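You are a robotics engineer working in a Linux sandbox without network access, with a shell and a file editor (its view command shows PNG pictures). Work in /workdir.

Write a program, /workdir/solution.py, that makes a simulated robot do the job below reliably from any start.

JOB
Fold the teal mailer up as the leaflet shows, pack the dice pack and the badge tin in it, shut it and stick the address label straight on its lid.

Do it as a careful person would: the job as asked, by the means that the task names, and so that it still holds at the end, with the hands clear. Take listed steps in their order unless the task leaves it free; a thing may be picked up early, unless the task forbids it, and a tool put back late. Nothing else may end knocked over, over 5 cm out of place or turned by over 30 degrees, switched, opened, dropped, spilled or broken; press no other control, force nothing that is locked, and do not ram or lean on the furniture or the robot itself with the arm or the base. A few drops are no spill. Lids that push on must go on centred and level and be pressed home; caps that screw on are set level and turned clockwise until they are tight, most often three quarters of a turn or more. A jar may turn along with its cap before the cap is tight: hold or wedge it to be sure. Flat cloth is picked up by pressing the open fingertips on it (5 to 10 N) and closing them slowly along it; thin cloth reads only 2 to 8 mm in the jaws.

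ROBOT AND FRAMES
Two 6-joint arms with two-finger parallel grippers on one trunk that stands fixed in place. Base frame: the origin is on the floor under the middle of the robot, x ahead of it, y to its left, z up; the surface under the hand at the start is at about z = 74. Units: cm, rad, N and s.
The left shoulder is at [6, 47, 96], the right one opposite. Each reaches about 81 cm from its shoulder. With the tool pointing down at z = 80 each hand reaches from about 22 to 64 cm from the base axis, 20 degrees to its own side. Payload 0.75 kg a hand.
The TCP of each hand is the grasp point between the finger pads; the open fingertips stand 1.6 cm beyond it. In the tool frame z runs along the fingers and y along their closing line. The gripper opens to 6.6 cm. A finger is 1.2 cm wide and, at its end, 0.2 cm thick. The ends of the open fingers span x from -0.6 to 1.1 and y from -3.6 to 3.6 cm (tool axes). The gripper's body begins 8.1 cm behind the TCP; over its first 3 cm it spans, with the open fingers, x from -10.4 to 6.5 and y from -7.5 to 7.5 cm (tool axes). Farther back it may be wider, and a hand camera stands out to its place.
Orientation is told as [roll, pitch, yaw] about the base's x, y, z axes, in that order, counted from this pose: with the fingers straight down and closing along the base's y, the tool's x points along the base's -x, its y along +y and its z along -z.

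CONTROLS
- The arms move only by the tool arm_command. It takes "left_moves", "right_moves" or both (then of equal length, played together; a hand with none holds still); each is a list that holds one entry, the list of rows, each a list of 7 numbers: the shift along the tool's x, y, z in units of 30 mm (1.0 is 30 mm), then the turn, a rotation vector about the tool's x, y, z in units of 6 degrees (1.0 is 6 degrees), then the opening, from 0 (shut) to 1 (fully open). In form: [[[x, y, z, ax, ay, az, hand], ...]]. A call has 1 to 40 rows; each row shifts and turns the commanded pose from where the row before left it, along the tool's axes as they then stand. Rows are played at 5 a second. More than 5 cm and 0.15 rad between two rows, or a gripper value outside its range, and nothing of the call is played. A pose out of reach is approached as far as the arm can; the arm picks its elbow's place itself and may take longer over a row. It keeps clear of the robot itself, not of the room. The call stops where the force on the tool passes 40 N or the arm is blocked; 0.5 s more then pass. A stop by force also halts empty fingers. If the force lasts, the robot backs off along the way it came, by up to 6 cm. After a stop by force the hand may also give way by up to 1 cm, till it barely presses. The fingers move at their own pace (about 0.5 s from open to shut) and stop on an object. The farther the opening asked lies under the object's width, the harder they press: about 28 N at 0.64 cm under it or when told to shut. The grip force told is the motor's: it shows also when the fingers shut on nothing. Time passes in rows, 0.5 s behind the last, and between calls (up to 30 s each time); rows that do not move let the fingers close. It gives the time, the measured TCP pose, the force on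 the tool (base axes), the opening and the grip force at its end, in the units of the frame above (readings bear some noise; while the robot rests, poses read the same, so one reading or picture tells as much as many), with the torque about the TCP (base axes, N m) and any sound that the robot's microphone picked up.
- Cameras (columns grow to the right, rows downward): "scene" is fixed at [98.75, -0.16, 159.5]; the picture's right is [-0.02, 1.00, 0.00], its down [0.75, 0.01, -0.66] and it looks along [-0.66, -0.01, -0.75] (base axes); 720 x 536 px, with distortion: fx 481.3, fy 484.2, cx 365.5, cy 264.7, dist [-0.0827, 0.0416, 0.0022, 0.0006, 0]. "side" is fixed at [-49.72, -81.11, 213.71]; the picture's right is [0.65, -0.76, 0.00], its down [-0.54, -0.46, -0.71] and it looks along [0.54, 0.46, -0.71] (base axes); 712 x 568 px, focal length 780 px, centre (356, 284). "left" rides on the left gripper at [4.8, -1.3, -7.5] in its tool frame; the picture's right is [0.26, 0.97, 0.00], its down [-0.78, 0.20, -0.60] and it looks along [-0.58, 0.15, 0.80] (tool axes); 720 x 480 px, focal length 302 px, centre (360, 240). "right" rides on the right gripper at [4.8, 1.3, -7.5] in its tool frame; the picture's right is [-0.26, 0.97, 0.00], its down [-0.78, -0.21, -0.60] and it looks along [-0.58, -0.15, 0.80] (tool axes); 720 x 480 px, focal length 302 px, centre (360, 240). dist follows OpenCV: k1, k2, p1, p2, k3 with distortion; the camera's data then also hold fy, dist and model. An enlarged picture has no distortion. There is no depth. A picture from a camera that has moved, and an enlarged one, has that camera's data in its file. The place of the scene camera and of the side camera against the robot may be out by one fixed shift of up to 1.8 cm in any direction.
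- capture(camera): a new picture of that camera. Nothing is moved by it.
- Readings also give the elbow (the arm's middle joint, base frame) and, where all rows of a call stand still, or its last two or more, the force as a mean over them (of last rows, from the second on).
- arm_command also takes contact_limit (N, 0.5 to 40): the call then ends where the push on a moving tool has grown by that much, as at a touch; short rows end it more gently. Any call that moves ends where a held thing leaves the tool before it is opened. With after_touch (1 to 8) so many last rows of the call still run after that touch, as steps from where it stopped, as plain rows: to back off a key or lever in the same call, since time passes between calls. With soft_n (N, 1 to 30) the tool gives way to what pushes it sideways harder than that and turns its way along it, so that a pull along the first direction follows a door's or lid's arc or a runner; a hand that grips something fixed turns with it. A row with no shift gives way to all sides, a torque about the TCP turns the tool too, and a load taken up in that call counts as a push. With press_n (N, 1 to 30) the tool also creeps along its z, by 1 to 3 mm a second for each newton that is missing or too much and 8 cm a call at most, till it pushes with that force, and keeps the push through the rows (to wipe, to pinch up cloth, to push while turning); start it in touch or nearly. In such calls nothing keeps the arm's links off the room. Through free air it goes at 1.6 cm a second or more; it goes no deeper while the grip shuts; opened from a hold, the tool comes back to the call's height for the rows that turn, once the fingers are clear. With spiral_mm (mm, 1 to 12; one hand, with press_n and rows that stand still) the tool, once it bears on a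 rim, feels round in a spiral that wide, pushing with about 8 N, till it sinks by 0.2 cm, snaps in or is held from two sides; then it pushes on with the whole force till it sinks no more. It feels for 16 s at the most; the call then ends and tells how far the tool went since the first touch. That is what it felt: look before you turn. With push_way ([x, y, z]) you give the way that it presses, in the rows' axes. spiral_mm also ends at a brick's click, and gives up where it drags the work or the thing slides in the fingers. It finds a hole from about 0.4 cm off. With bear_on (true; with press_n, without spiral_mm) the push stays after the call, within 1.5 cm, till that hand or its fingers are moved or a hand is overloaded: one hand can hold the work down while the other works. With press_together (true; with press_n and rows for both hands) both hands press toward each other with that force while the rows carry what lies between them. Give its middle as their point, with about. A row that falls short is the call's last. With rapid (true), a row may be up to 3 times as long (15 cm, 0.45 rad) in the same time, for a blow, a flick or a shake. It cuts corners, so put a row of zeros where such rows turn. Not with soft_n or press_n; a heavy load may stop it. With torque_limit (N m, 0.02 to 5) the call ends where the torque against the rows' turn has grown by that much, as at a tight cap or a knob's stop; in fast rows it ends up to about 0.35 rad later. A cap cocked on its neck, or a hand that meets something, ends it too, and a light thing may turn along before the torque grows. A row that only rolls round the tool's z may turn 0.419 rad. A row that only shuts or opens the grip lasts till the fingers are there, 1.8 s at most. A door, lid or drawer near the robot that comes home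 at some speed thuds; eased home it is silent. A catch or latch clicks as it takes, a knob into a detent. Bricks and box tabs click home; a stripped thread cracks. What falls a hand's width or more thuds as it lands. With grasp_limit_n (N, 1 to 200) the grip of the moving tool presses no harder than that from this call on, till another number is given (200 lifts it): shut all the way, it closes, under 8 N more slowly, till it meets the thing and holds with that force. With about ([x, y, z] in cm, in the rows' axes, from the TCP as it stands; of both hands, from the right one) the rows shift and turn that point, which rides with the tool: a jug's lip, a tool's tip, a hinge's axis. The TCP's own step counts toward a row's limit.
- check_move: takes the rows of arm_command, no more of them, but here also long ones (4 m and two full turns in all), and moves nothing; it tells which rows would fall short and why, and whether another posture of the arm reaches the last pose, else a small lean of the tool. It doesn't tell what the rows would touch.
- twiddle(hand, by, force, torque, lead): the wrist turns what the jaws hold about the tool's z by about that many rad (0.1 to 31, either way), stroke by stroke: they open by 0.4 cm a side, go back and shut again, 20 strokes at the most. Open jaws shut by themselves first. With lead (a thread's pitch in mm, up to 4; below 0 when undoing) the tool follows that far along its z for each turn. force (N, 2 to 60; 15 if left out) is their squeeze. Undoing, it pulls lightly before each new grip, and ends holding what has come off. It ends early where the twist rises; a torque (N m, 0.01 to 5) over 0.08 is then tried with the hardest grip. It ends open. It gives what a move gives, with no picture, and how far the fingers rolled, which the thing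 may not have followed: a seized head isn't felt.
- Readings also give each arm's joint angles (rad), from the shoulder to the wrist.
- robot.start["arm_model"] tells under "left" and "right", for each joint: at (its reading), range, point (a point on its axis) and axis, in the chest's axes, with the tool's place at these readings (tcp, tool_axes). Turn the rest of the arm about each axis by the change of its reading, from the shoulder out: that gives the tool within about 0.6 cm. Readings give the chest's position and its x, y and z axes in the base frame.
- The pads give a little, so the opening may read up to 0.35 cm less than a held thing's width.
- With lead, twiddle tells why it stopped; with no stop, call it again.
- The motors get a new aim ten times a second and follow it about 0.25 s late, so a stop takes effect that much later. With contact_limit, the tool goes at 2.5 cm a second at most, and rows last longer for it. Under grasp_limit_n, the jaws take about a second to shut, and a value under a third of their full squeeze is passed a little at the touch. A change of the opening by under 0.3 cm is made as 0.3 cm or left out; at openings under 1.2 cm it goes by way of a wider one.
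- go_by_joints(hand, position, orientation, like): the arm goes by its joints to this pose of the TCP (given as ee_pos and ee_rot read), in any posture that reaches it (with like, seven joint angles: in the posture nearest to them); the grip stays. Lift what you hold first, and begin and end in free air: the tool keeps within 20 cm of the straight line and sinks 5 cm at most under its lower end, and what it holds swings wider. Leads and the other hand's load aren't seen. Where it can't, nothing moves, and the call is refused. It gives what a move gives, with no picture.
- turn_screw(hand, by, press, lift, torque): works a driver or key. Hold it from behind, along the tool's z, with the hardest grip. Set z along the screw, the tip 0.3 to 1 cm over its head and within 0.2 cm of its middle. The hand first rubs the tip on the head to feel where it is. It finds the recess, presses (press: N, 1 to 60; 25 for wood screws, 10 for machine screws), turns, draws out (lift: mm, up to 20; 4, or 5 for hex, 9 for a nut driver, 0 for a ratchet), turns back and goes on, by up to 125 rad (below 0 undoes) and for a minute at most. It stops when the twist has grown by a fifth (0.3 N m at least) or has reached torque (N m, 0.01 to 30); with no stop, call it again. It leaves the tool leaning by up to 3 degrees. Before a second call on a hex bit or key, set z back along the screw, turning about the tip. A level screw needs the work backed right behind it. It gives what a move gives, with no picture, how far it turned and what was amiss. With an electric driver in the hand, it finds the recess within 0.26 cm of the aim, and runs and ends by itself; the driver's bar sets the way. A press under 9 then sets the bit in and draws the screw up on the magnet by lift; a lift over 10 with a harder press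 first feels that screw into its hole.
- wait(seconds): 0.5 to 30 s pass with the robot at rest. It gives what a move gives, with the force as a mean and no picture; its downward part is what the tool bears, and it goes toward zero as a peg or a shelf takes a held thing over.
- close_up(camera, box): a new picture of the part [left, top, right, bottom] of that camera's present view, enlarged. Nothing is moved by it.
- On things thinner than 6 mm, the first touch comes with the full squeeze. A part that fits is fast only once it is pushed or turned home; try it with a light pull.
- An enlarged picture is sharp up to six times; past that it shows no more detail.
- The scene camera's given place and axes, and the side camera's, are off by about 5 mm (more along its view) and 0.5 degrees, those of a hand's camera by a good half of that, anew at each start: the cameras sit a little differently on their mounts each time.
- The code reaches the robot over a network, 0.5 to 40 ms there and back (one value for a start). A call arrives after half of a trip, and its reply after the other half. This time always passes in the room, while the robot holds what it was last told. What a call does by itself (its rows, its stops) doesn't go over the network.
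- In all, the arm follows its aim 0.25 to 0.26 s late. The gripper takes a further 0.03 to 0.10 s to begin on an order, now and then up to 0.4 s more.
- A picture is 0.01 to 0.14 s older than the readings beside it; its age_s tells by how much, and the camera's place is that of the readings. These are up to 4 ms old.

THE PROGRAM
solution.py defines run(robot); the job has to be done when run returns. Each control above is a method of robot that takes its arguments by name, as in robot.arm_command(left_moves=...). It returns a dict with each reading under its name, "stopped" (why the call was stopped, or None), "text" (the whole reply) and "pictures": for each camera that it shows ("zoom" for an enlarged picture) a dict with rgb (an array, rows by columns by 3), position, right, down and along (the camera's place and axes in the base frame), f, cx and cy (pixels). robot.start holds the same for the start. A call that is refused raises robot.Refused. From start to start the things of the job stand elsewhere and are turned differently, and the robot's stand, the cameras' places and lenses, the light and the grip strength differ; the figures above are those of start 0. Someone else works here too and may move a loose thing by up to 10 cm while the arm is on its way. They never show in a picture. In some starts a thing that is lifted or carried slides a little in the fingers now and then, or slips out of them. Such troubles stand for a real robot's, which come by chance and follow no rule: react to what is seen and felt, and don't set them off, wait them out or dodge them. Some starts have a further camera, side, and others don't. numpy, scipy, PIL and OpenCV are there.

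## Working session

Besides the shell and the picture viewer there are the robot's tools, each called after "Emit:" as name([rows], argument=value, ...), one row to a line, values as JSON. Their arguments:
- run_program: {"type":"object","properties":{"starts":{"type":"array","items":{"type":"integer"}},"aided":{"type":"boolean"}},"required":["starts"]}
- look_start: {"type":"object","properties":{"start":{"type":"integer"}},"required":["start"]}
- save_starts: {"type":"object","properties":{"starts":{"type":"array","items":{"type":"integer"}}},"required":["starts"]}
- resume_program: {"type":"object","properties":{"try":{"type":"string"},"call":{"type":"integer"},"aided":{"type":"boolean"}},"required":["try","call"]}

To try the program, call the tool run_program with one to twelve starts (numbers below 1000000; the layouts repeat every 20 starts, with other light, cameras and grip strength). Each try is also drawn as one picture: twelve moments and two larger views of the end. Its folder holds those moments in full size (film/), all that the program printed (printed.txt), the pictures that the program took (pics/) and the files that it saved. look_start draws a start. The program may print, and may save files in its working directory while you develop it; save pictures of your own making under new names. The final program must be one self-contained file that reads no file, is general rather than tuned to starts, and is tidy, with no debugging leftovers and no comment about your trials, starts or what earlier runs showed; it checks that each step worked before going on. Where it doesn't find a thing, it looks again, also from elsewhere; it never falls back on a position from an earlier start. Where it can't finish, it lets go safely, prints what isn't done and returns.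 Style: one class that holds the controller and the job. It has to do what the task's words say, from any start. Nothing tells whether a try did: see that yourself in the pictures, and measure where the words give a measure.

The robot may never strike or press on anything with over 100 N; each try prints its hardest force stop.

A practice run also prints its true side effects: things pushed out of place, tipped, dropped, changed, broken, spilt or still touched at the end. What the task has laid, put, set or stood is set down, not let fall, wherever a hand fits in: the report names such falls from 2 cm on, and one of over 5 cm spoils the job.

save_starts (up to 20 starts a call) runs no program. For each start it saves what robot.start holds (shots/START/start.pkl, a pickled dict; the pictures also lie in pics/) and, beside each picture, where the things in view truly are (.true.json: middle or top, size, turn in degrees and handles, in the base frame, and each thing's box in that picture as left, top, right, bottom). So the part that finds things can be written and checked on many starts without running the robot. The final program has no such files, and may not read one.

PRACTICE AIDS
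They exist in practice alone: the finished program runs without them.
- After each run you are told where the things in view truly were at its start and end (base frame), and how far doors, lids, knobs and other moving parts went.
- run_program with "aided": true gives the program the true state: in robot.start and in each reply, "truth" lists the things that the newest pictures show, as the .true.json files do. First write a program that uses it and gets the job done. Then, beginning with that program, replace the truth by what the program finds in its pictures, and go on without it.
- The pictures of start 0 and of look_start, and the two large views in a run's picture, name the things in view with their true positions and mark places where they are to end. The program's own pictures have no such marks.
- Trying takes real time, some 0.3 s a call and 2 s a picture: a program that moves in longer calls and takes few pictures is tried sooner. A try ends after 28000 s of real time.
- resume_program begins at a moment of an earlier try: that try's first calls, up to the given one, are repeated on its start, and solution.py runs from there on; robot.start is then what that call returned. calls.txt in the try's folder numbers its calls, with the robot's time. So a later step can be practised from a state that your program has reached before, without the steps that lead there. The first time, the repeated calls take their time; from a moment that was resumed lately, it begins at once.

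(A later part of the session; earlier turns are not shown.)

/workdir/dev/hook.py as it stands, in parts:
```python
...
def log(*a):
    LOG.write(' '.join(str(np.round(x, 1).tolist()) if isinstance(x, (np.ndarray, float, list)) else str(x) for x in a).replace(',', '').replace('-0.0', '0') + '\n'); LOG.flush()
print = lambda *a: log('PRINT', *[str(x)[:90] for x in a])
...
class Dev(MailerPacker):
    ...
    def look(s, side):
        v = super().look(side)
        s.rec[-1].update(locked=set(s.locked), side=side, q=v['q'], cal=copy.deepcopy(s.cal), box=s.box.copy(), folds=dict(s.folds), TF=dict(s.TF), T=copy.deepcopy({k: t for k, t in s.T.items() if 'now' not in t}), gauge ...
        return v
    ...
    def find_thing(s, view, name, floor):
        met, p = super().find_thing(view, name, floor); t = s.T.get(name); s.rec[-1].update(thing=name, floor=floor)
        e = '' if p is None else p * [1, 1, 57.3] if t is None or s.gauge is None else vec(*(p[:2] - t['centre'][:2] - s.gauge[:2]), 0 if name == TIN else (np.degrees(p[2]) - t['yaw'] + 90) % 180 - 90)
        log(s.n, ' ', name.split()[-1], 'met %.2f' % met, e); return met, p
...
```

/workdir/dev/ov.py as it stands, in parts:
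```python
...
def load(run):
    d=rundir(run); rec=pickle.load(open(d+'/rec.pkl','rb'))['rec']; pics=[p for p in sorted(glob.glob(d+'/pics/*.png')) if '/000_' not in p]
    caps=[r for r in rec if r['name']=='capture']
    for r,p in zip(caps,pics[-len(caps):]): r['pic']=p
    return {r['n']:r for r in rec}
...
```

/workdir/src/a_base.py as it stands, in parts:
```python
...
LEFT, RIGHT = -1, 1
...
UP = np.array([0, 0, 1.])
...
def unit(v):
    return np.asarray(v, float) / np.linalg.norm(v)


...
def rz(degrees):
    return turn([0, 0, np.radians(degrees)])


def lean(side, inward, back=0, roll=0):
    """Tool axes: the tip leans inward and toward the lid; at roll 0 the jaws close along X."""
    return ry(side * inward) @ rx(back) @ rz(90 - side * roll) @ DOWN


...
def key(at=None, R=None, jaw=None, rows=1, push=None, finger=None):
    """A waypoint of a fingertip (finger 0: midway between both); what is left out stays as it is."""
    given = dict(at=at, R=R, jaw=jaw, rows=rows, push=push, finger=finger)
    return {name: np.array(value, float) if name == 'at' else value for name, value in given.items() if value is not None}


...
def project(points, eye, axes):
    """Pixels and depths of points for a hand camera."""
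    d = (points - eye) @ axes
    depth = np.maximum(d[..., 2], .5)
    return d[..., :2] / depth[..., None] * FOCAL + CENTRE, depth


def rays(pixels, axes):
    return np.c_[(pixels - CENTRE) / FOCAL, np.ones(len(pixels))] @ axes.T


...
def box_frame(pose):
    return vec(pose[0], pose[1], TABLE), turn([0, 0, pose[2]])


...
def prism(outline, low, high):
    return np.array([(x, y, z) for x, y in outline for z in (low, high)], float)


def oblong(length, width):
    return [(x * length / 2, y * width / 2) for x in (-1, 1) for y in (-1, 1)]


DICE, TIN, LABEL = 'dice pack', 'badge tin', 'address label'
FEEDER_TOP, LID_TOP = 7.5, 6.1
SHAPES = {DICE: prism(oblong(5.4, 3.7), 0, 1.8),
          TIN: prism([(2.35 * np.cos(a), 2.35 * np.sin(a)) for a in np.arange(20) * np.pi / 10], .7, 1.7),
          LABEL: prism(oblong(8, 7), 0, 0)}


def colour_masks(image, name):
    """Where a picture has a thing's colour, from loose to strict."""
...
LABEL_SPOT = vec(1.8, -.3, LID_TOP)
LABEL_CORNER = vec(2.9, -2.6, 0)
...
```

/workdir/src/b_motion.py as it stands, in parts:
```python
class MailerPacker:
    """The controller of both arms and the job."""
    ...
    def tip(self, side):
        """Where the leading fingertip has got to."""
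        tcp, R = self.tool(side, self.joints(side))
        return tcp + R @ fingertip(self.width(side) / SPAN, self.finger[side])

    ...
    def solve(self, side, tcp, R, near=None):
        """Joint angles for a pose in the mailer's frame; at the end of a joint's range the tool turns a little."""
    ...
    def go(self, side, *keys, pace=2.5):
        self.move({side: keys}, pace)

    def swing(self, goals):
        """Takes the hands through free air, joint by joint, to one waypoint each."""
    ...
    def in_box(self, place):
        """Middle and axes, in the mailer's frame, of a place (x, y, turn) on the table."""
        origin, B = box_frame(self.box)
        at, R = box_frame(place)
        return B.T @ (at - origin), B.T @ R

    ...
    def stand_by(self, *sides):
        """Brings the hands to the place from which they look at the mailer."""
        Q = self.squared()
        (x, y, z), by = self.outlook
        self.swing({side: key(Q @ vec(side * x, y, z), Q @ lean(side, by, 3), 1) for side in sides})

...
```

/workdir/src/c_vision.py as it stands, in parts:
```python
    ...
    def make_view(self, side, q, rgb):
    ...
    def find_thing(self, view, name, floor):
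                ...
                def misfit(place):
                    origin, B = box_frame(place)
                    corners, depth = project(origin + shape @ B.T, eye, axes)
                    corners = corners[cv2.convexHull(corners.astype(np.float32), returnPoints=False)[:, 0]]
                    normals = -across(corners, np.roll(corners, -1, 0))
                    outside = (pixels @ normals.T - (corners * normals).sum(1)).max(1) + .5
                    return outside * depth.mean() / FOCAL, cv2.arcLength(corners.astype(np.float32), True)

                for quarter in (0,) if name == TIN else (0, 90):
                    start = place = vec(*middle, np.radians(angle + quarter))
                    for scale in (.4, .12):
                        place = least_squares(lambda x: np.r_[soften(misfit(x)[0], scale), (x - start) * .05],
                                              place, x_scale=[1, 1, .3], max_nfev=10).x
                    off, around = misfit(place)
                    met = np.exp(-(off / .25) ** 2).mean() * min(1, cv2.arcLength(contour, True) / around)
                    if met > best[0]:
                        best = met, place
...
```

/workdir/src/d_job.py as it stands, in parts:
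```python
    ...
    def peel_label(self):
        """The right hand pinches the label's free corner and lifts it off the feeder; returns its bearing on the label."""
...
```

Emit:
resume_program(try="068_start16", call=196, aided=true)

```text
start 16: the program ran to its end; ended at 581 s after 80 calls; force stops 0; side effects: none; picture: runs/071_start16/film.png
truly, at the start (base frame, cm): teal mailer middle [33.4, 6.7, 74.1], turned -95.0 degrees; dice pack middle [35.7, 42.9, 74.9], turned -21.0 degrees; teal mailer inside top [33.8, 6.7, 74.3], turned -95.0 degrees; badge tin middle [61.4, 44.1, 74.8], turned -141.0 degrees; address label middle [37.2, -42.1, 81.5], turned -81.0 degrees; teal mailer right wall top middle [32.2, -8.8, 74.1], turned to 0.0 degrees (shut 90.0, open 0.0); teal mailer right outer wall middle [32.4, -5.6, 74.1], turned to -0.0 degrees (shut 90.0, open 0.0); teal mailer right inner wall middle [31.9, -12.0, 74.1], turned to 0.0 degrees (shut 90.0, open 0.0); teal mailer right back ear middle [40.7, -5.3, 74.1], turned to 0.0 degrees (shut 90.0, open 0.0); teal mailer right front ear middle [24.3, -3.9, 74.1], turned to -0.0 degrees (shut 90.0, open 0.0); teal mailer right lid wing middle [49.1, -5.0, 74.1], turned to 0.0 degrees (shut 90.0, open 0.0); teal mailer back wall middle [41.8, 6.0, 74.1], turned to -0.0 degrees (shut 90.0, open 0.0); teal mailer front wall middle [25.2, 7.4, 74.1], turned to 0.0 degrees (shut 90.0, open 0.0); teal mailer lid middle [49.9, 5.3, 74.1], turned to -0.0 degrees (shut 90.0, open 0.0); teal mailer left inner wall middle [35.0, 25.4, 74.1], turned to 0.0 degrees (shut 90.0, open 0.0); teal mailer left wall top middle [34.7, 22.2, 74.1], turned to 0.0 degrees (shut 90.0, open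 0.0)
truly, at the end (base frame, cm): teal mailer middle [42.2, 1.1, 74.1], turned -88.0 degrees; dice pack middle [35.7, 42.9, 74.9], turned -21.0 degrees; teal mailer inside top [42.6, 1.1, 74.3], turned -88.0 degrees; badge tin middle [61.4, 44.1, 74.8], turned -141.0 degrees; address label middle [37.2, -42.1, 81.5], turned -81.0 degrees; teal mailer left lid wing middle [47.7, 11.6, 85.3], turned to 2.4 degrees (shut 90.0, open 0.0); teal mailer right lid wing middle [48.3, -9.1, 85.3], turned to 0.2 degrees (shut 90.0, open 0.0); teal mailer left wall top middle [42.0, 10.2, 80.1], turned to 87.6 degrees (shut 90.0, open 0.0); teal mailer right front ear middle [36.0, -10.1, 76.9], turned to -28.0 degrees (shut 90.0, open 0.0); label feeder middle [42.0, -41.3, 77.7], turned -81.0 degrees; teal mailer right inner wall middle [42.7, -17.7, 74.3], turned to 0.1 degrees (shut 90.0, open 0.0); teal mailer left front ear middle [38.9, 10.1, 77.0], turned to 89.5 degrees (shut 90.0, open 0.0); teal mailer left outer wall middle [42.0, 10.5, 77.1], turned to 89.5 degrees (shut 90.0, open 0.0); teal mailer right wall top middle [42.7, -14.5, 74.2], turned to 1.0 degrees (shut 90.0, open 0.0); teal mailer left inner wall middle [42.0, 9.8, 77.2], turned to 91.7 degrees (shut 90.0, open 0.0); teal mailer tuck flap middle [48.3, 1.3, 93.1], turned to 0.1 degrees (shut 90.0, open 0.0)
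truly, parts that move: teal mailer right wall top turns from 90 (shut) to 0 (open) degrees: 0 at the start, 0 to 1.1 on the way, 1 at the end; teal mailer right outer wall turns from 90 (shut) to 0 (open) degrees: -0 at the start, -0 to 0.2 on the way, 0.2 at the end; teal mailer right inner wall turns from 90 (shut) to 0 (open) degrees: 0 at the start, 0 to 0.1 on the way, 0.1 at the end; teal mailer right back ear turns from 90 (shut) to 0 (open) degrees: 0 at the start, -35.8 to 0 on the way, -35.7 at the end; teal mailer right front ear turns from 90 (shut) to 0 (open) degrees: -0 at the start, -28.2 to -0 on the way, -28 at the end; teal mailer right lid wing turns from 90 (shut) to 0 (open) degrees: 0 at the start, 0 to 0.3 on the way, 0.2 at the end; teal mailer back wall turns from 90 (shut) to 0 (open) degrees: -0 at the start, -0 to 88.2 on the way, 88.2 at the end; teal mailer front wall turns from 90 (shut) to 0 (open) degrees: 0 at the start, 0 to 89.1 on the way, 89 at the end
```

```bash
cd /workdir; dev/l | head -30;  PEEK=stick_label,8,scene dev/mk 14 14 068_start10
```

```text
/workdir/runs/071_start16
== 7 locking the left wall @196 t=502 cpu=0
198 L [-9.3 -1.5 8.7] [0.2 -0.5 0.2] 6.55 [-8 4 6] 
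201 L [-6.3 -1.4 7.2] [0.0 -0.4 0.1] 4.51 [2 -1 -7] low=82 lbe=88 
204 L [-5.4 -1.3 3.3] [-0.2 -0.3 0.0] 5.26 [-6 8 5] liw=92 lwt=45 low=85 bw=87 
207 L [-6.6 -1.1 1.7] [-0.1 -0.1 0.2] 3.60 [-6 8 4] liw=98 lwt=61 low=88 
210 L [-6.6 -1.1 1.6] [-0.1 -0.1 0.1] 3.60 [-7 8 4] 
213 L [-8.6 -1.0 1.8] [0.1 0 0.3] 1.94 [4 -5 0] liw=103 lwt=66 
216 L [-8.9 -0.9 1.8] [0.1 0.1 0.3] 0.84 [8 -9 -1] liw=111 lwt=69 
219 L [-8.9 -0.9 1.8] [0.1 0.1 0.3] 0.84 [7 -7 -2] 
222 L [-9.0 -0.9 1.7] [0.0 0.1 0.5] 0.86 [3 -3 17] 
225 L [-9.0 -1.0 1.5] [0 0.0 0.5] 0.89 [-1 3 22] liw=105 lwt=75 
228 L [-9.0 -1.0 1.5] [0.0 0.0 0.5] 0.89 [5 -3 25] liw=103 lwt=77 
231 L [-9.0 -1.0 1.5] [0.0 0 0.5] 0.89 [4 -2 24] 
234 CLICK roll_side<lock_side<_run_code
234 L [-8.9 -1.0 1.5] [0.1 0 0.5] 0.91 [5 -1 25] lwt=80 
237 L [-9.0 -1.1 1.5] [0 -0.1 0.5] 0.91 [4 -1 24] 
240 L [-9.1 -1.2 1.7] [-0.1 -0.1 0.3] 2.62 [4 -6 -6] lwt=78 
243 L [-8.9 -4.1 8.7] [0.1 -0.1 0.2] 2.62 [7 -12 -7] 
246 L [-8.9 -2.9 8.6] [0 -0.3 0.1] 1.42 [-7 10 2] 
249 L [-8.7 -1.4 8.7] [0.1 -0.2 0.2] 0.24 [-8 10 1] 
252 L [-8.9 -1.2 6.6] [-0.1 -0.2 0.1] 0.00 [1 -1 5] 
255 L [-8.9 -1.3 6.3] [-0.1 -0.3 0] 0.00 [-2 5 10] 
258 L [-8.9 -1.4 6.2] [-0.1 -0.4 0] 0.00 [4 -3 20] liw=98 lwt=81 
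261 L [-8.9 -1.4 6.2] [-0.1 -0.4 0] 0.00 [3 0 19] liw=97 lwt=82 
268 leave [0 0.0 0.4] 236 91 6 | bw 88/88 low 91/90 lwt 93/88 liw 93/92
PRINT The mailer is folded packed shut and labelled.
END 276 t 580.5
068_start10 call 346
```

Emit:
resume_program(try="068_start10", call=346, aided=true)

```text
start 10: the program ran to its end; ended at 1066 s after 85 calls; force stops 1, the hardest at 42 N; side effects: none; picture: runs/072_start10/film.png
truly, at the start (base frame, cm): teal mailer middle [29.0, -1.2, 74.1], turned -55.0 degrees; dice pack middle [65.1, 36.8, 74.9], turned -30.0 degrees; teal mailer inside top [29.4, -1.0, 74.3], turned -55.0 degrees; badge tin middle [55.4, 40.8, 74.8], turned 92.0 degrees; address label middle [34.9, -33.3, 81.5], turned -106.0 degrees; teal mailer right outer wall middle [36.1, -11.3, 74.1], turned to -0.0 degrees (shut 90.0, open 0.0); teal mailer right wall top middle [38.0, -14.0, 74.1], turned to 0.0 degrees (shut 90.0, open 0.0); teal mailer right front ear middle [28.8, -15.2, 74.1], turned to -0.0 degrees (shut 90.0, open 0.0); teal mailer right inner wall middle [39.8, -16.6, 74.1], turned to 0.0 degrees (shut 90.0, open 0.0); teal mailer right back ear middle [42.3, -5.8, 74.1], turned to 0.0 degrees (shut 90.0, open 0.0); teal mailer front wall middle [22.2, -5.9, 74.1], turned to 0.0 degrees (shut 90.0, open 0.0); teal mailer back wall middle [35.9, 3.6, 74.1], turned to -0.0 degrees (shut 90.0, open 0.0); teal mailer right lid wing middle [48.6, -0.2, 74.1], turned to 0.0 degrees (shut 90.0, open 0.0); teal mailer lid middle [42.6, 8.3, 74.1], turned to -0.0 degrees (shut 90.0, open 0.0); label feeder middle [39.5, -34.6, 77.7], turned -106.0 degrees; teal mailer left outer wall middle [22.0, 8.9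, 74.1], turned to -0.0 degrees (shut 90.0, open 0.0)
truly, at the end (base frame, cm): teal mailer middle [37.6, 1.7, 74.1], turned -90.0 degrees; dice pack middle [36.8, 5.3, 75.2], turned 0.0 degrees; teal mailer inside top [38.0, 1.7, 74.3], turned -90.0 degrees; badge tin middle [36.9, -1.1, 75.1], turned 133.0 degrees; address label middle [37.8, 0.2, 80.0], turned -89.0 degrees; label feeder middle [39.5, -34.6, 77.7], turned -105.0 degrees; teal mailer left wall top middle [37.6, 10.7, 80.0], turned to 92.4 degrees (shut 90.0, open 0.0); teal mailer left front ear middle [34.6, 10.7, 77.0], turned to 89.5 degrees (shut 90.0, open 0.0); teal mailer right wall top middle [37.7, -7.3, 80.0], turned to 93.1 degrees (shut 90.0, open 0.0); teal mailer left outer wall middle [37.6, 11.0, 77.1], turned to 89.5 degrees (shut 90.0, open 0.0); teal mailer left inner wall middle [37.6, 10.3, 77.1], turned to 86.9 degrees (shut 90.0, open 0.0); teal mailer left lid wing middle [37.7, 9.5, 77.7], turned to 99.8 degrees (shut 90.0, open 0.0); teal mailer left back ear middle [40.6, 10.7, 76.9], turned to 89.5 degrees (shut 90.0, open 0.0); teal mailer right front ear middle [34.6, -7.3, 77.0], turned to 89.5 degrees (shut 90.0, open 0.0); teal mailer right outer wall middle [37.7, -7.7, 77.1], turned to 89.5 degrees (shut 90.0, open 0.0); teal mailer right inner wall middle [37.7, -7.0, 77.1], turned to 86.2 degrees (shut 90.0, open 0.0)
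truly, parts that move: teal mailer right outer wall turns from 90 (shut) to 0 (open) degrees: -0 at the start, -3.2 to 90.4 on the way, 89.5 at the end; teal mailer right wall top turns from 90 (shut) to 0 (open) degrees: 0 at the start, -0.9 to 98.8 on the way, 93.1 at the end; teal mailer right front ear turns from 90 (shut) to 0 (open) degrees: -0 at the start, -55.2 to 161.4 on the way, 89.5 at the end; teal mailer right inner wall turns from 90 (shut) to 0 (open) degrees: 0 at the start, 0 to 110.1 on the way, 86.2 at the end; teal mailer right back ear turns from 90 (shut) to 0 (open) degrees: 0 at the start, -77.3 to 148.4 on the way, 89.5 at the end; teal mailer front wall turns from 90 (shut) to 0 (open) degrees: 0 at the start, 0 to 155.9 on the way, 89.4 at the end; teal mailer back wall turns from 90 (shut) to 0 (open) degrees: -0 at the start, -0.1 to 162.3 on the way, 91 at the end; teal mailer right lid wing turns from 90 (shut) to 0 (open) degrees: 0 at the start, 0 to 172 on the way, 100.1 at the end
```

```bash
cd /workdir; dev/l | head -34
```

```text
/workdir/runs/072_start10
== 14 sticking the label on @346 t=960 cpu=0
348   label met 0.44 [4.7 -0.8 7.9]
350   label met 0.93 [-0.2 0.1 0.0]
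352   label met 0.94 [-0.3 0.1 -0.1]
354 R [39.2 -6.9 7.4] [0.1 0.1 -0.1] 2.60 [-1 -2 6] [34.1 -3.1 1.4 -16.0]
356 R [38.0 -6.4 7.4] [0.0 0.0 -0.1] 0.60 [-4 0 5] [34.1 -3.1 1.4 -16.0]
358 R [38.0 -6.3 7.8] [0 0.1 0.3] 0.08 [-3 -3 7] [34.1 -3.1 1.7 -16.0]
360 R [38.0 -6.4 8.9] [0.0 0.1 -0.1] 0.00 [4 -2 -12] [34.2 -3.1 2.2 -16.0]
362 R [38.2 -6.0 11.6] [0.1 0.1 -0.1] 0.00 [4 -2 -11] [34.7 -2.9 3.8 -15.0]
364 R [38.1 -6.3 15.4] [0.2 0.2 -0.1] 0.00 [7 -2 -9] [34.7 -3.2 7.6 -15.0]
367 R [3.9 -2.2 12.0] [0.1 -0.1 -0.1] 0.00 [-6 -6 7] [-0.7 0.6 4.6 0.0]
369 R [3.8 -2.1 12.1] [0.0 0.0 0] 0.00 [-5 -6 5] [-0.7 0.6 4.6 0.0]
371 R [3.8 -2.3 9.3] [-0.1 -0.1 0.0] 0.00 [-4 -5 7] [-0.7 0.6 1.8 0.0]
373 R [4.0 -2.6 8.0] [-0.1 -0.2 0.0] 0.00 [-3 -2 6] [-0.6 0.4 1.0 -1.0]
375 R [4.1 -2.4 7.6] [-0.1 0.1 0.5] 0.00 [-3 -3 -5] [-0.6 0.5 0.8 -1.0]
378 L [-0.3 1.2 6.1] [-0.1 0 -0.3] 0.00 [3 -2 7] [-0.6 0.5 0.8 -1.0]
380 L [0.1 1.2 6.0] [-1.7 1.8 -0.1] 0.00 [-2 12 10] [-0.5 0.5 0.7 -1.0]
382 R [4.0 -2.4 7.5] [-0.2 0.1 0.5] 0.98 [7 5 -10] [-0.7 0.4 1.1 2.0]
384 R [10.8 -4.5 9.6] [-0.2 0.0 0.0] 1.00 [5 5 -10] [-0.2 0.4 0 1.0]
386 R [14.6 -5.7 12.2] [-0.1 0.2 0.1] 1.00 [5 5 -10] [-0.2 0.4 0 1.0]
389 L [0.6 -0.2 10.2] [-0.2 0.1 0.1] 0.00 [7 -8 -6] [-0.3 0.4 0 1.0]
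391 L [0.8 -3.4 16.4] [0.0 -0.1 0.3] 6.56 [-9 14 -2] [-0.3 0.4 0 1.0]
393   label met 0.98 [0.1 0.0 -0.4]
393 label off [0.6 -0.2 0.0] 1.6
394 L [2.3 -0.7 6.1] [0 -0.1 -0.3] 1.38 [1 -1 8] [-0.3 0.4 0 1.0]
396 L [2.2 0.6 6.0] [-0.1 -0.3 -0.1] 1.34 [2 -6 12] [-0.3 0.4 0 1.0]
398 L [2.3 2.2 6.5] [0.1 -0.1 0.0] 1.38 [-2 3 -6] [-0.3 0.5 0 1.0]
400 L [2.5 -2.1 7.2] [0.1 -0.1 0.3] 1.38 [9 -16 -4] [-0.3 0.5 0 1.0]
402 L [2.2 -1.7 7.0] [-0.2 0.2 0.1] 2.58 [-10 16 1] [-0.3 0.5 0 1.0]
404 L [2.3 1.1 7.1] [0 0.2 0.2] 3.78 [-12 17 1] [-0.3 0.5 -0.1 1.0]
406 L [2.2 2.1 6.3] [-0.1 -0.1 -0.3] 3.78 [-4 6 4] [-0.3 0.5 -0.1 1.0]
408 L [2.4 -2.5 6.0] [0.0 -0.6 -0.4] 3.76 [1 -4 7] [-0.3 0.5 -0.1 1.0]
410 L [2.2 -3.5 5.9] [-0.2 -0.2 -0.2] 3.78 [-7 11 6] [-0.3 0.5 -0.1 1.0]
```

```bash
cd /workdir; cat > dev/x2.py <<'EOF'
def stick_label(self):
    bearing = self.peel_label()
    corner = LABEL_SPOT + LABEL_CORNER
    self.swing({RIGHT: key(corner + [12, -2, 10], rz(-bearing) @ lean(RIGHT, 76))})
    self.go(RIGHT, key(corner + UP * 6, rz(-bearing) @ lean(RIGHT, 80)), key(rows=5))
    log(bearing, self.tip(RIGHT))
    for at, R in (((-1, -4, 15), lean(LEFT, 6, 3)), ((-8, -6, 10), lean(LEFT, 40, 3)), ((-3, -11, 9), lean(LEFT, 10, 25))):
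        self.swing({LEFT: key(LABEL_SPOT + at, R, 1, finger=0)}); self.look(LEFT); log(self.n, self.T[LABEL]['centre'], self.T[LABEL]['yaw'])
    self.look(RIGHT)
    self.stand_by(LEFT)
    raise KeyError
Dev.stick_label = stick_label
EOF
X=x2 dev/mk 14 14 068_start10
```

```text
068_start10 call 346
```

Emit:
resume_program(try="068_start10", call=346, aided=true)

```text
start 10: the program ran to its end; ended at 1009 s after 17 calls; force stops 0; side effects: parcel label is still touched; picture: runs/073_start10/film.png
truly, at the start (base frame, cm): teal mailer middle [29.0, -1.2, 74.1], turned -55.0 degrees; dice pack middle [65.1, 36.8, 74.9], turned -30.0 degrees; teal mailer inside top [29.4, -1.0, 74.3], turned -55.0 degrees; badge tin middle [55.4, 40.8, 74.8], turned 92.0 degrees; address label middle [34.9, -33.3, 81.5], turned -106.0 degrees; teal mailer right outer wall middle [36.1, -11.3, 74.1], turned to -0.0 degrees (shut 90.0, open 0.0); teal mailer right wall top middle [38.0, -14.0, 74.1], turned to 0.0 degrees (shut 90.0, open 0.0); teal mailer right front ear middle [28.8, -15.2, 74.1], turned to -0.0 degrees (shut 90.0, open 0.0); teal mailer right inner wall middle [39.8, -16.6, 74.1], turned to 0.0 degrees (shut 90.0, open 0.0); teal mailer right back ear middle [42.3, -5.8, 74.1], turned to 0.0 degrees (shut 90.0, open 0.0); teal mailer front wall middle [22.2, -5.9, 74.1], turned to 0.0 degrees (shut 90.0, open 0.0); teal mailer back wall middle [35.9, 3.6, 74.1], turned to -0.0 degrees (shut 90.0, open 0.0); teal mailer right lid wing middle [48.6, -0.2, 74.1], turned to 0.0 degrees (shut 90.0, open 0.0); teal mailer lid middle [42.6, 8.3, 74.1], turned to -0.0 degrees (shut 90.0, open 0.0); label feeder middle [39.5, -34.6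, 77.7], turned -106.0 degrees; teal mailer left outer wall middle [22.0, 8.9, 74.1], turned to -0.0 degrees (shut 90.0, open 0.0)
truly, at the end (base frame, cm): teal mailer middle [38.3, 2.6, 74.1], turned -90.0 degrees; address label middle [38.3, 0.9, 84.7], turned -90.0 degrees; teal mailer right wall top middle [38.2, -6.5, 80.0], turned to 93.3 degrees (shut 90.0, open 0.0); teal mailer right lid wing middle [38.3, -5.3, 77.7], turned to 100.1 degrees (shut 90.0, open 0.0); teal mailer lid middle [38.3, 2.6, 79.8], turned to 91.2 degrees (shut 90.0, open 0.0); teal mailer right front ear middle [35.1, -6.4, 77.0], turned to 89.5 degrees (shut 90.0, open 0.0); teal mailer right inner wall middle [38.2, -6.1, 77.1], turned to 86.0 degrees (shut 90.0, open 0.0); teal mailer right outer wall middle [38.2, -6.8, 77.1], turned to 89.5 degrees (shut 90.0, open 0.0); teal mailer tuck flap middle [33.1, 2.6, 77.0], turned to 88.3 degrees (shut 90.0, open 0.0); teal mailer front wall middle [32.8, 2.6, 77.1], turned to 89.2 degrees (shut 90.0, open 0.0); teal mailer back wall middle [43.6, 2.5, 77.1], turned to 91.2 degrees (shut 90.0, open 0.0); teal mailer left wall top middle [38.4, 11.6, 80.0], turned to 92.5 degrees (shut 90.0, open 0.0); teal mailer left lid wing middle [38.4, 10.4, 77.7], turned to 99.8 degrees (shut 90.0, open 0.0); teal mailer left inner wall middle [38.4, 11.2, 77.1], turned to 86.8 degrees (shut 90.0, open 0.0); teal mailer left outer wall middle [38.4, 11.9, 77.1], turned to 89.5 degrees (shut 90.0, open 0.0); label feeder middle [39.5, -34.6, 77.7], turned -106.0 degrees
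truly, parts that move: teal mailer right outer wall turns from 90 (shut) to 0 (open) degrees: -0 at the start, -0 to 89.5 on the way, 89.5 at the end; teal mailer right wall top turns from 90 (shut) to 0 (open) degrees: 0 at the start, 0 to 93.3 on the way, 93.3 at the end; teal mailer right front ear turns from 90 (shut) to 0 (open) degrees: -0 at the start, -0 to 89.5 on the way, 89.5 at the end; teal mailer right inner wall turns from 90 (shut) to 0 (open) degrees: 0 at the start, 0 to 86 on the way, 86 at the end; teal mailer right back ear turns from 90 (shut) to 0 (open) degrees: 0 at the start, 0 to 0 on the way, 0 at the end; teal mailer front wall turns from 90 (shut) to 0 (open) degrees: 0 at the start, 0 to 89.2 on the way, 89.2 at the end; teal mailer back wall turns from 90 (shut) to 0 (open) degrees: -0 at the start, -0 to 91.2 on the way, 91.2 at the end; teal mailer right lid wing turns from 90 (shut) to 0 (open) degrees: 0 at the start, 0 to 100.1 on the way, 100.1 at the end
```

```bash
cd /workdir; dev/l | head -9; d=$(ls -d runs/* | tail -1); python3 - <<EOF
import cv2,glob,numpy as np
f=sorted(glob.glob('$d/pics/*.png'))[-4:]; print(f)
I=[cv2.resize(cv2.imread(x),(540,360)) for x in f]; cv2.imwrite('v/a.png',np.vstack([np.hstack(I[:2]),np.hstack(I[2:])]))
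EOF
```

```text
/workdir/runs/073_start10
== 14 sticking the label on @346 t=960 cpu=0
348   label met 0.35 [-0.2 0.2 0]
350   label met 0.94 [-0.2 0.1 -0.1]
15 [4.5 -2.8 12.2]
357 [38.2 0.8 84.8] -90.0
359 [38.2 0.8 84.8] -90.0
361 [38.3 0.8 84.7] -90.0
EXC Traceback (most recent call last):
['runs/073_start10/pics/407_left.png', 'runs/073_start10/pics/409_left.png', 'runs/073_start10/pics/411_left.png', 'runs/073_start10/pics/412_right.png']
```

View /workdir/v/a.png

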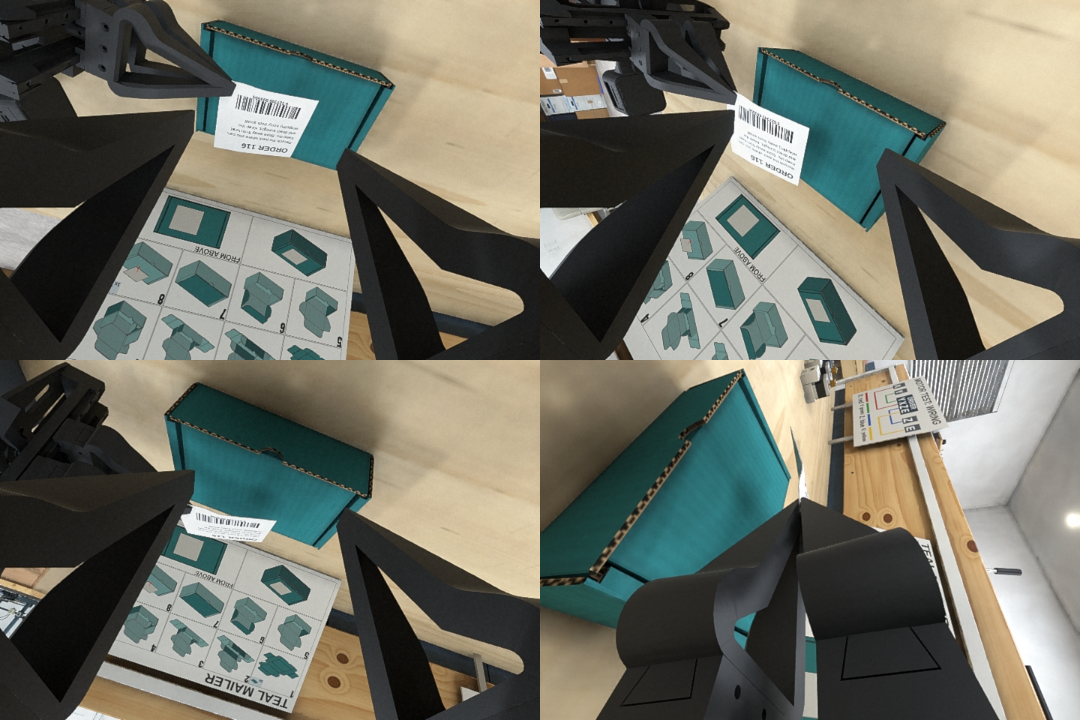

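```bash
cd /workdir; cat > dev/t5.py <<'EOF'
import glob,pickle
exec(''.join(open(f).read() for f in sorted(glob.glob('/workdir/src/*.py'))))
d='runs/073_start10'; R=[x for x in pickle.load(open(d+'/rec.pkl','rb'))['rec'] if 'q' in x][-4:-1]
F=sorted(glob.glob(d+'/pics/*left.png'))[-3:]
m=MailerPacker.__new__(MailerPacker); m.cal=R[0]['cal']; m.box=R[0]['box']; o,B=box_frame(m.box)
V=[m.make_view(LEFT,x['q'],cv2.imread(f)[...,::-1]) for x,f in zip(R,F)]
# corners by hand (540x360 montage coordinates): near-left, far-left, far-right
C={'(-4,-3.5)':[(319,100),(269,127),(276,161)],'(-4,3.5)':[(291,157),(258,185),(262,183)],'(4,3.5)':[(214,147),(190,152),None]}
for k,ps in C.items():
    A=np.zeros((3,3)); b=np.zeros(3)
    for v,p in zip(V,ps):
        if p is None: continue
        w=unit(rays(np.array([p])*4/3.,v['axes'])[0]); M=np.eye(3)-np.outer(w,w); A+=M; b+=M@v['eye']
    print(k,(B.T@(np.linalg.solve(A,b)-o)-LABEL_SPOT).round(1))
print(m.box,R[0]['gauge'])
for slope in (.2,.3,.36,.45):
    pts=np.array([(x,y,0) for x,y in oblong(8,7)],float); dd=(pts-LABEL_CORNER)@unit([-6.9,6.1,0]); SHAPES['h']=pts-np.outer(dd,UP*slope)-np.outer(dd,unit([-6.9,6.1,0]))*(1-np.sqrt(1-slope**2))
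    for v in V[:2]:
        met,p=m.find_thing(v,'h',LID_TOP+6); at,Q=m.in_box(p); print(slope,round(met,2),(at-LABEL_SPOT)[:2].round(2),np.degrees(np.arctan2(Q[1,0],Q[0,0])).round(1))
EOF
python3 dev/t5.py
```

```text
(-4,-3.5) [-4.1 -3.3  4.6]
(-4,3.5) [-3.8  3.5  3.3]
(4,3.5) [4.  3.6 5.5]
[38.33322059  2.24214409 -1.58834494] [-0.08799455 -0.32690708 -0.01362017]
0.2 0.53 [0.36 0.5 ] -176.0
0.2 0.43 [-0.86 -1.95] 99.3
0.3 0.5 [0.63 0.58] -176.2
0.3 0.45 [-0.52 -1.79] 95.9
0.36 0.42 [ 0.46 -1.97] 177.5
0.36 0.45 [-0.39 -1.7 ] 96.4
0.45 0.41 [ 0.51 -1.95] 176.2
0.45 0.42 [-0.25 -1.48] 95.7
```

```bash
cd /workdir; cat >> dev/t5.py <<'EOF'
print()
SHAPES['h']=np.array([(4,-3.5,.2),(4,3.5,-.5),(-3.9,-3.45,-1.4),(-3.75,3.4,-2.7)])
for v in V[:2]:
    met,p=m.find_thing(v,'h',LID_TOP+6); at,Q=m.in_box(p); print(round(met,2),(at-LABEL_SPOT)[:2].round(2),np.degrees(np.arctan2(Q[1,0],Q[0,0])).round(1))
v=V[0]; M=[np.uint8(k)*255 for k in colour_masks(v['image'],LABEL)]
px=project(o+(SHAPES['h']+LABEL_SPOT+UP*6)@B.T,v['eye'],v['axes'])[0]
T=[]
for k in M:
    k=cv2.cvtColor(k,cv2.COLOR_GRAY2BGR)
    for p in px: cv2.circle(k,tuple(p.astype(int)),2,(0,0,255),-1)
    T.append(k[60:260,240:480])
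cv2.imwrite('v/a.png',np.vstack([np.hstack(T[:3]),np.hstack(T[3:])]))
EOF
python3 dev/t5.py | tail -2
```

```text
0.44 [0.57 0.48] -177.8
0.39 [-0.7  -1.81] 101.8
```

View /workdir/v/a.png

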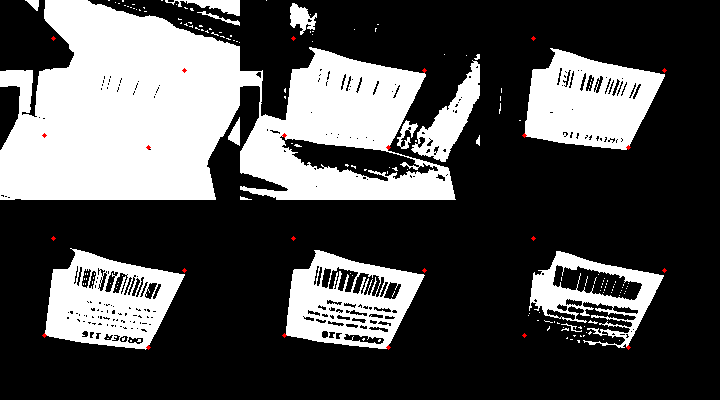

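```bash
cd /workdir; python3 - <<'EOF'
import sys; sys.path.insert(0,'dev'); from sub import *
sub("DICE, TIN, LABEL = 'dice pack', 'badge tin', 'address label'","DICE, TIN, LABEL, HELD_LABEL = 'dice pack', 'badge tin', 'address label', 'held label'")
sub('''          LABEL: prism(oblong(8, 7), 0, 0)}
''','''          LABEL: prism(oblong(8, 7), 0, 0),
          HELD_LABEL: np.array([(4, -3.5, .2), (4, 3.5, -.5), (0, 3.5, -1.3), (-3.75, 3.4, -2.7), (-3.9, -3.45, -1.4)])}
TURNS = {DICE: (0, 90), TIN: (0,), LABEL: (0, 90), HELD_LABEL: (0, 90, 180, 270)}
''')
sub("for quarter in (0,) if name == TIN else (0, 90):","for quarter in TURNS[name]:")
EOF
cat >> dev/t5.py <<'EOF'
print()
for v in V[:2]:
    met,p=m.find_thing(v,HELD_LABEL,LID_TOP+6); at,Q=m.in_box(p); print(round(met,2),(at-LABEL_SPOT)[:2].round(2),np.degrees(np.arctan2(Q[1,0],Q[0,0])).round(1))
EOF
sed -i '/^for slope/,/^cv2.imwrite/d' dev/t5.py; python3 dev/t5.py | tail -2
```

```text
0.8 [-0.02  0.25] -1.1
0.7 [-0.18  0.25] -0.7
```

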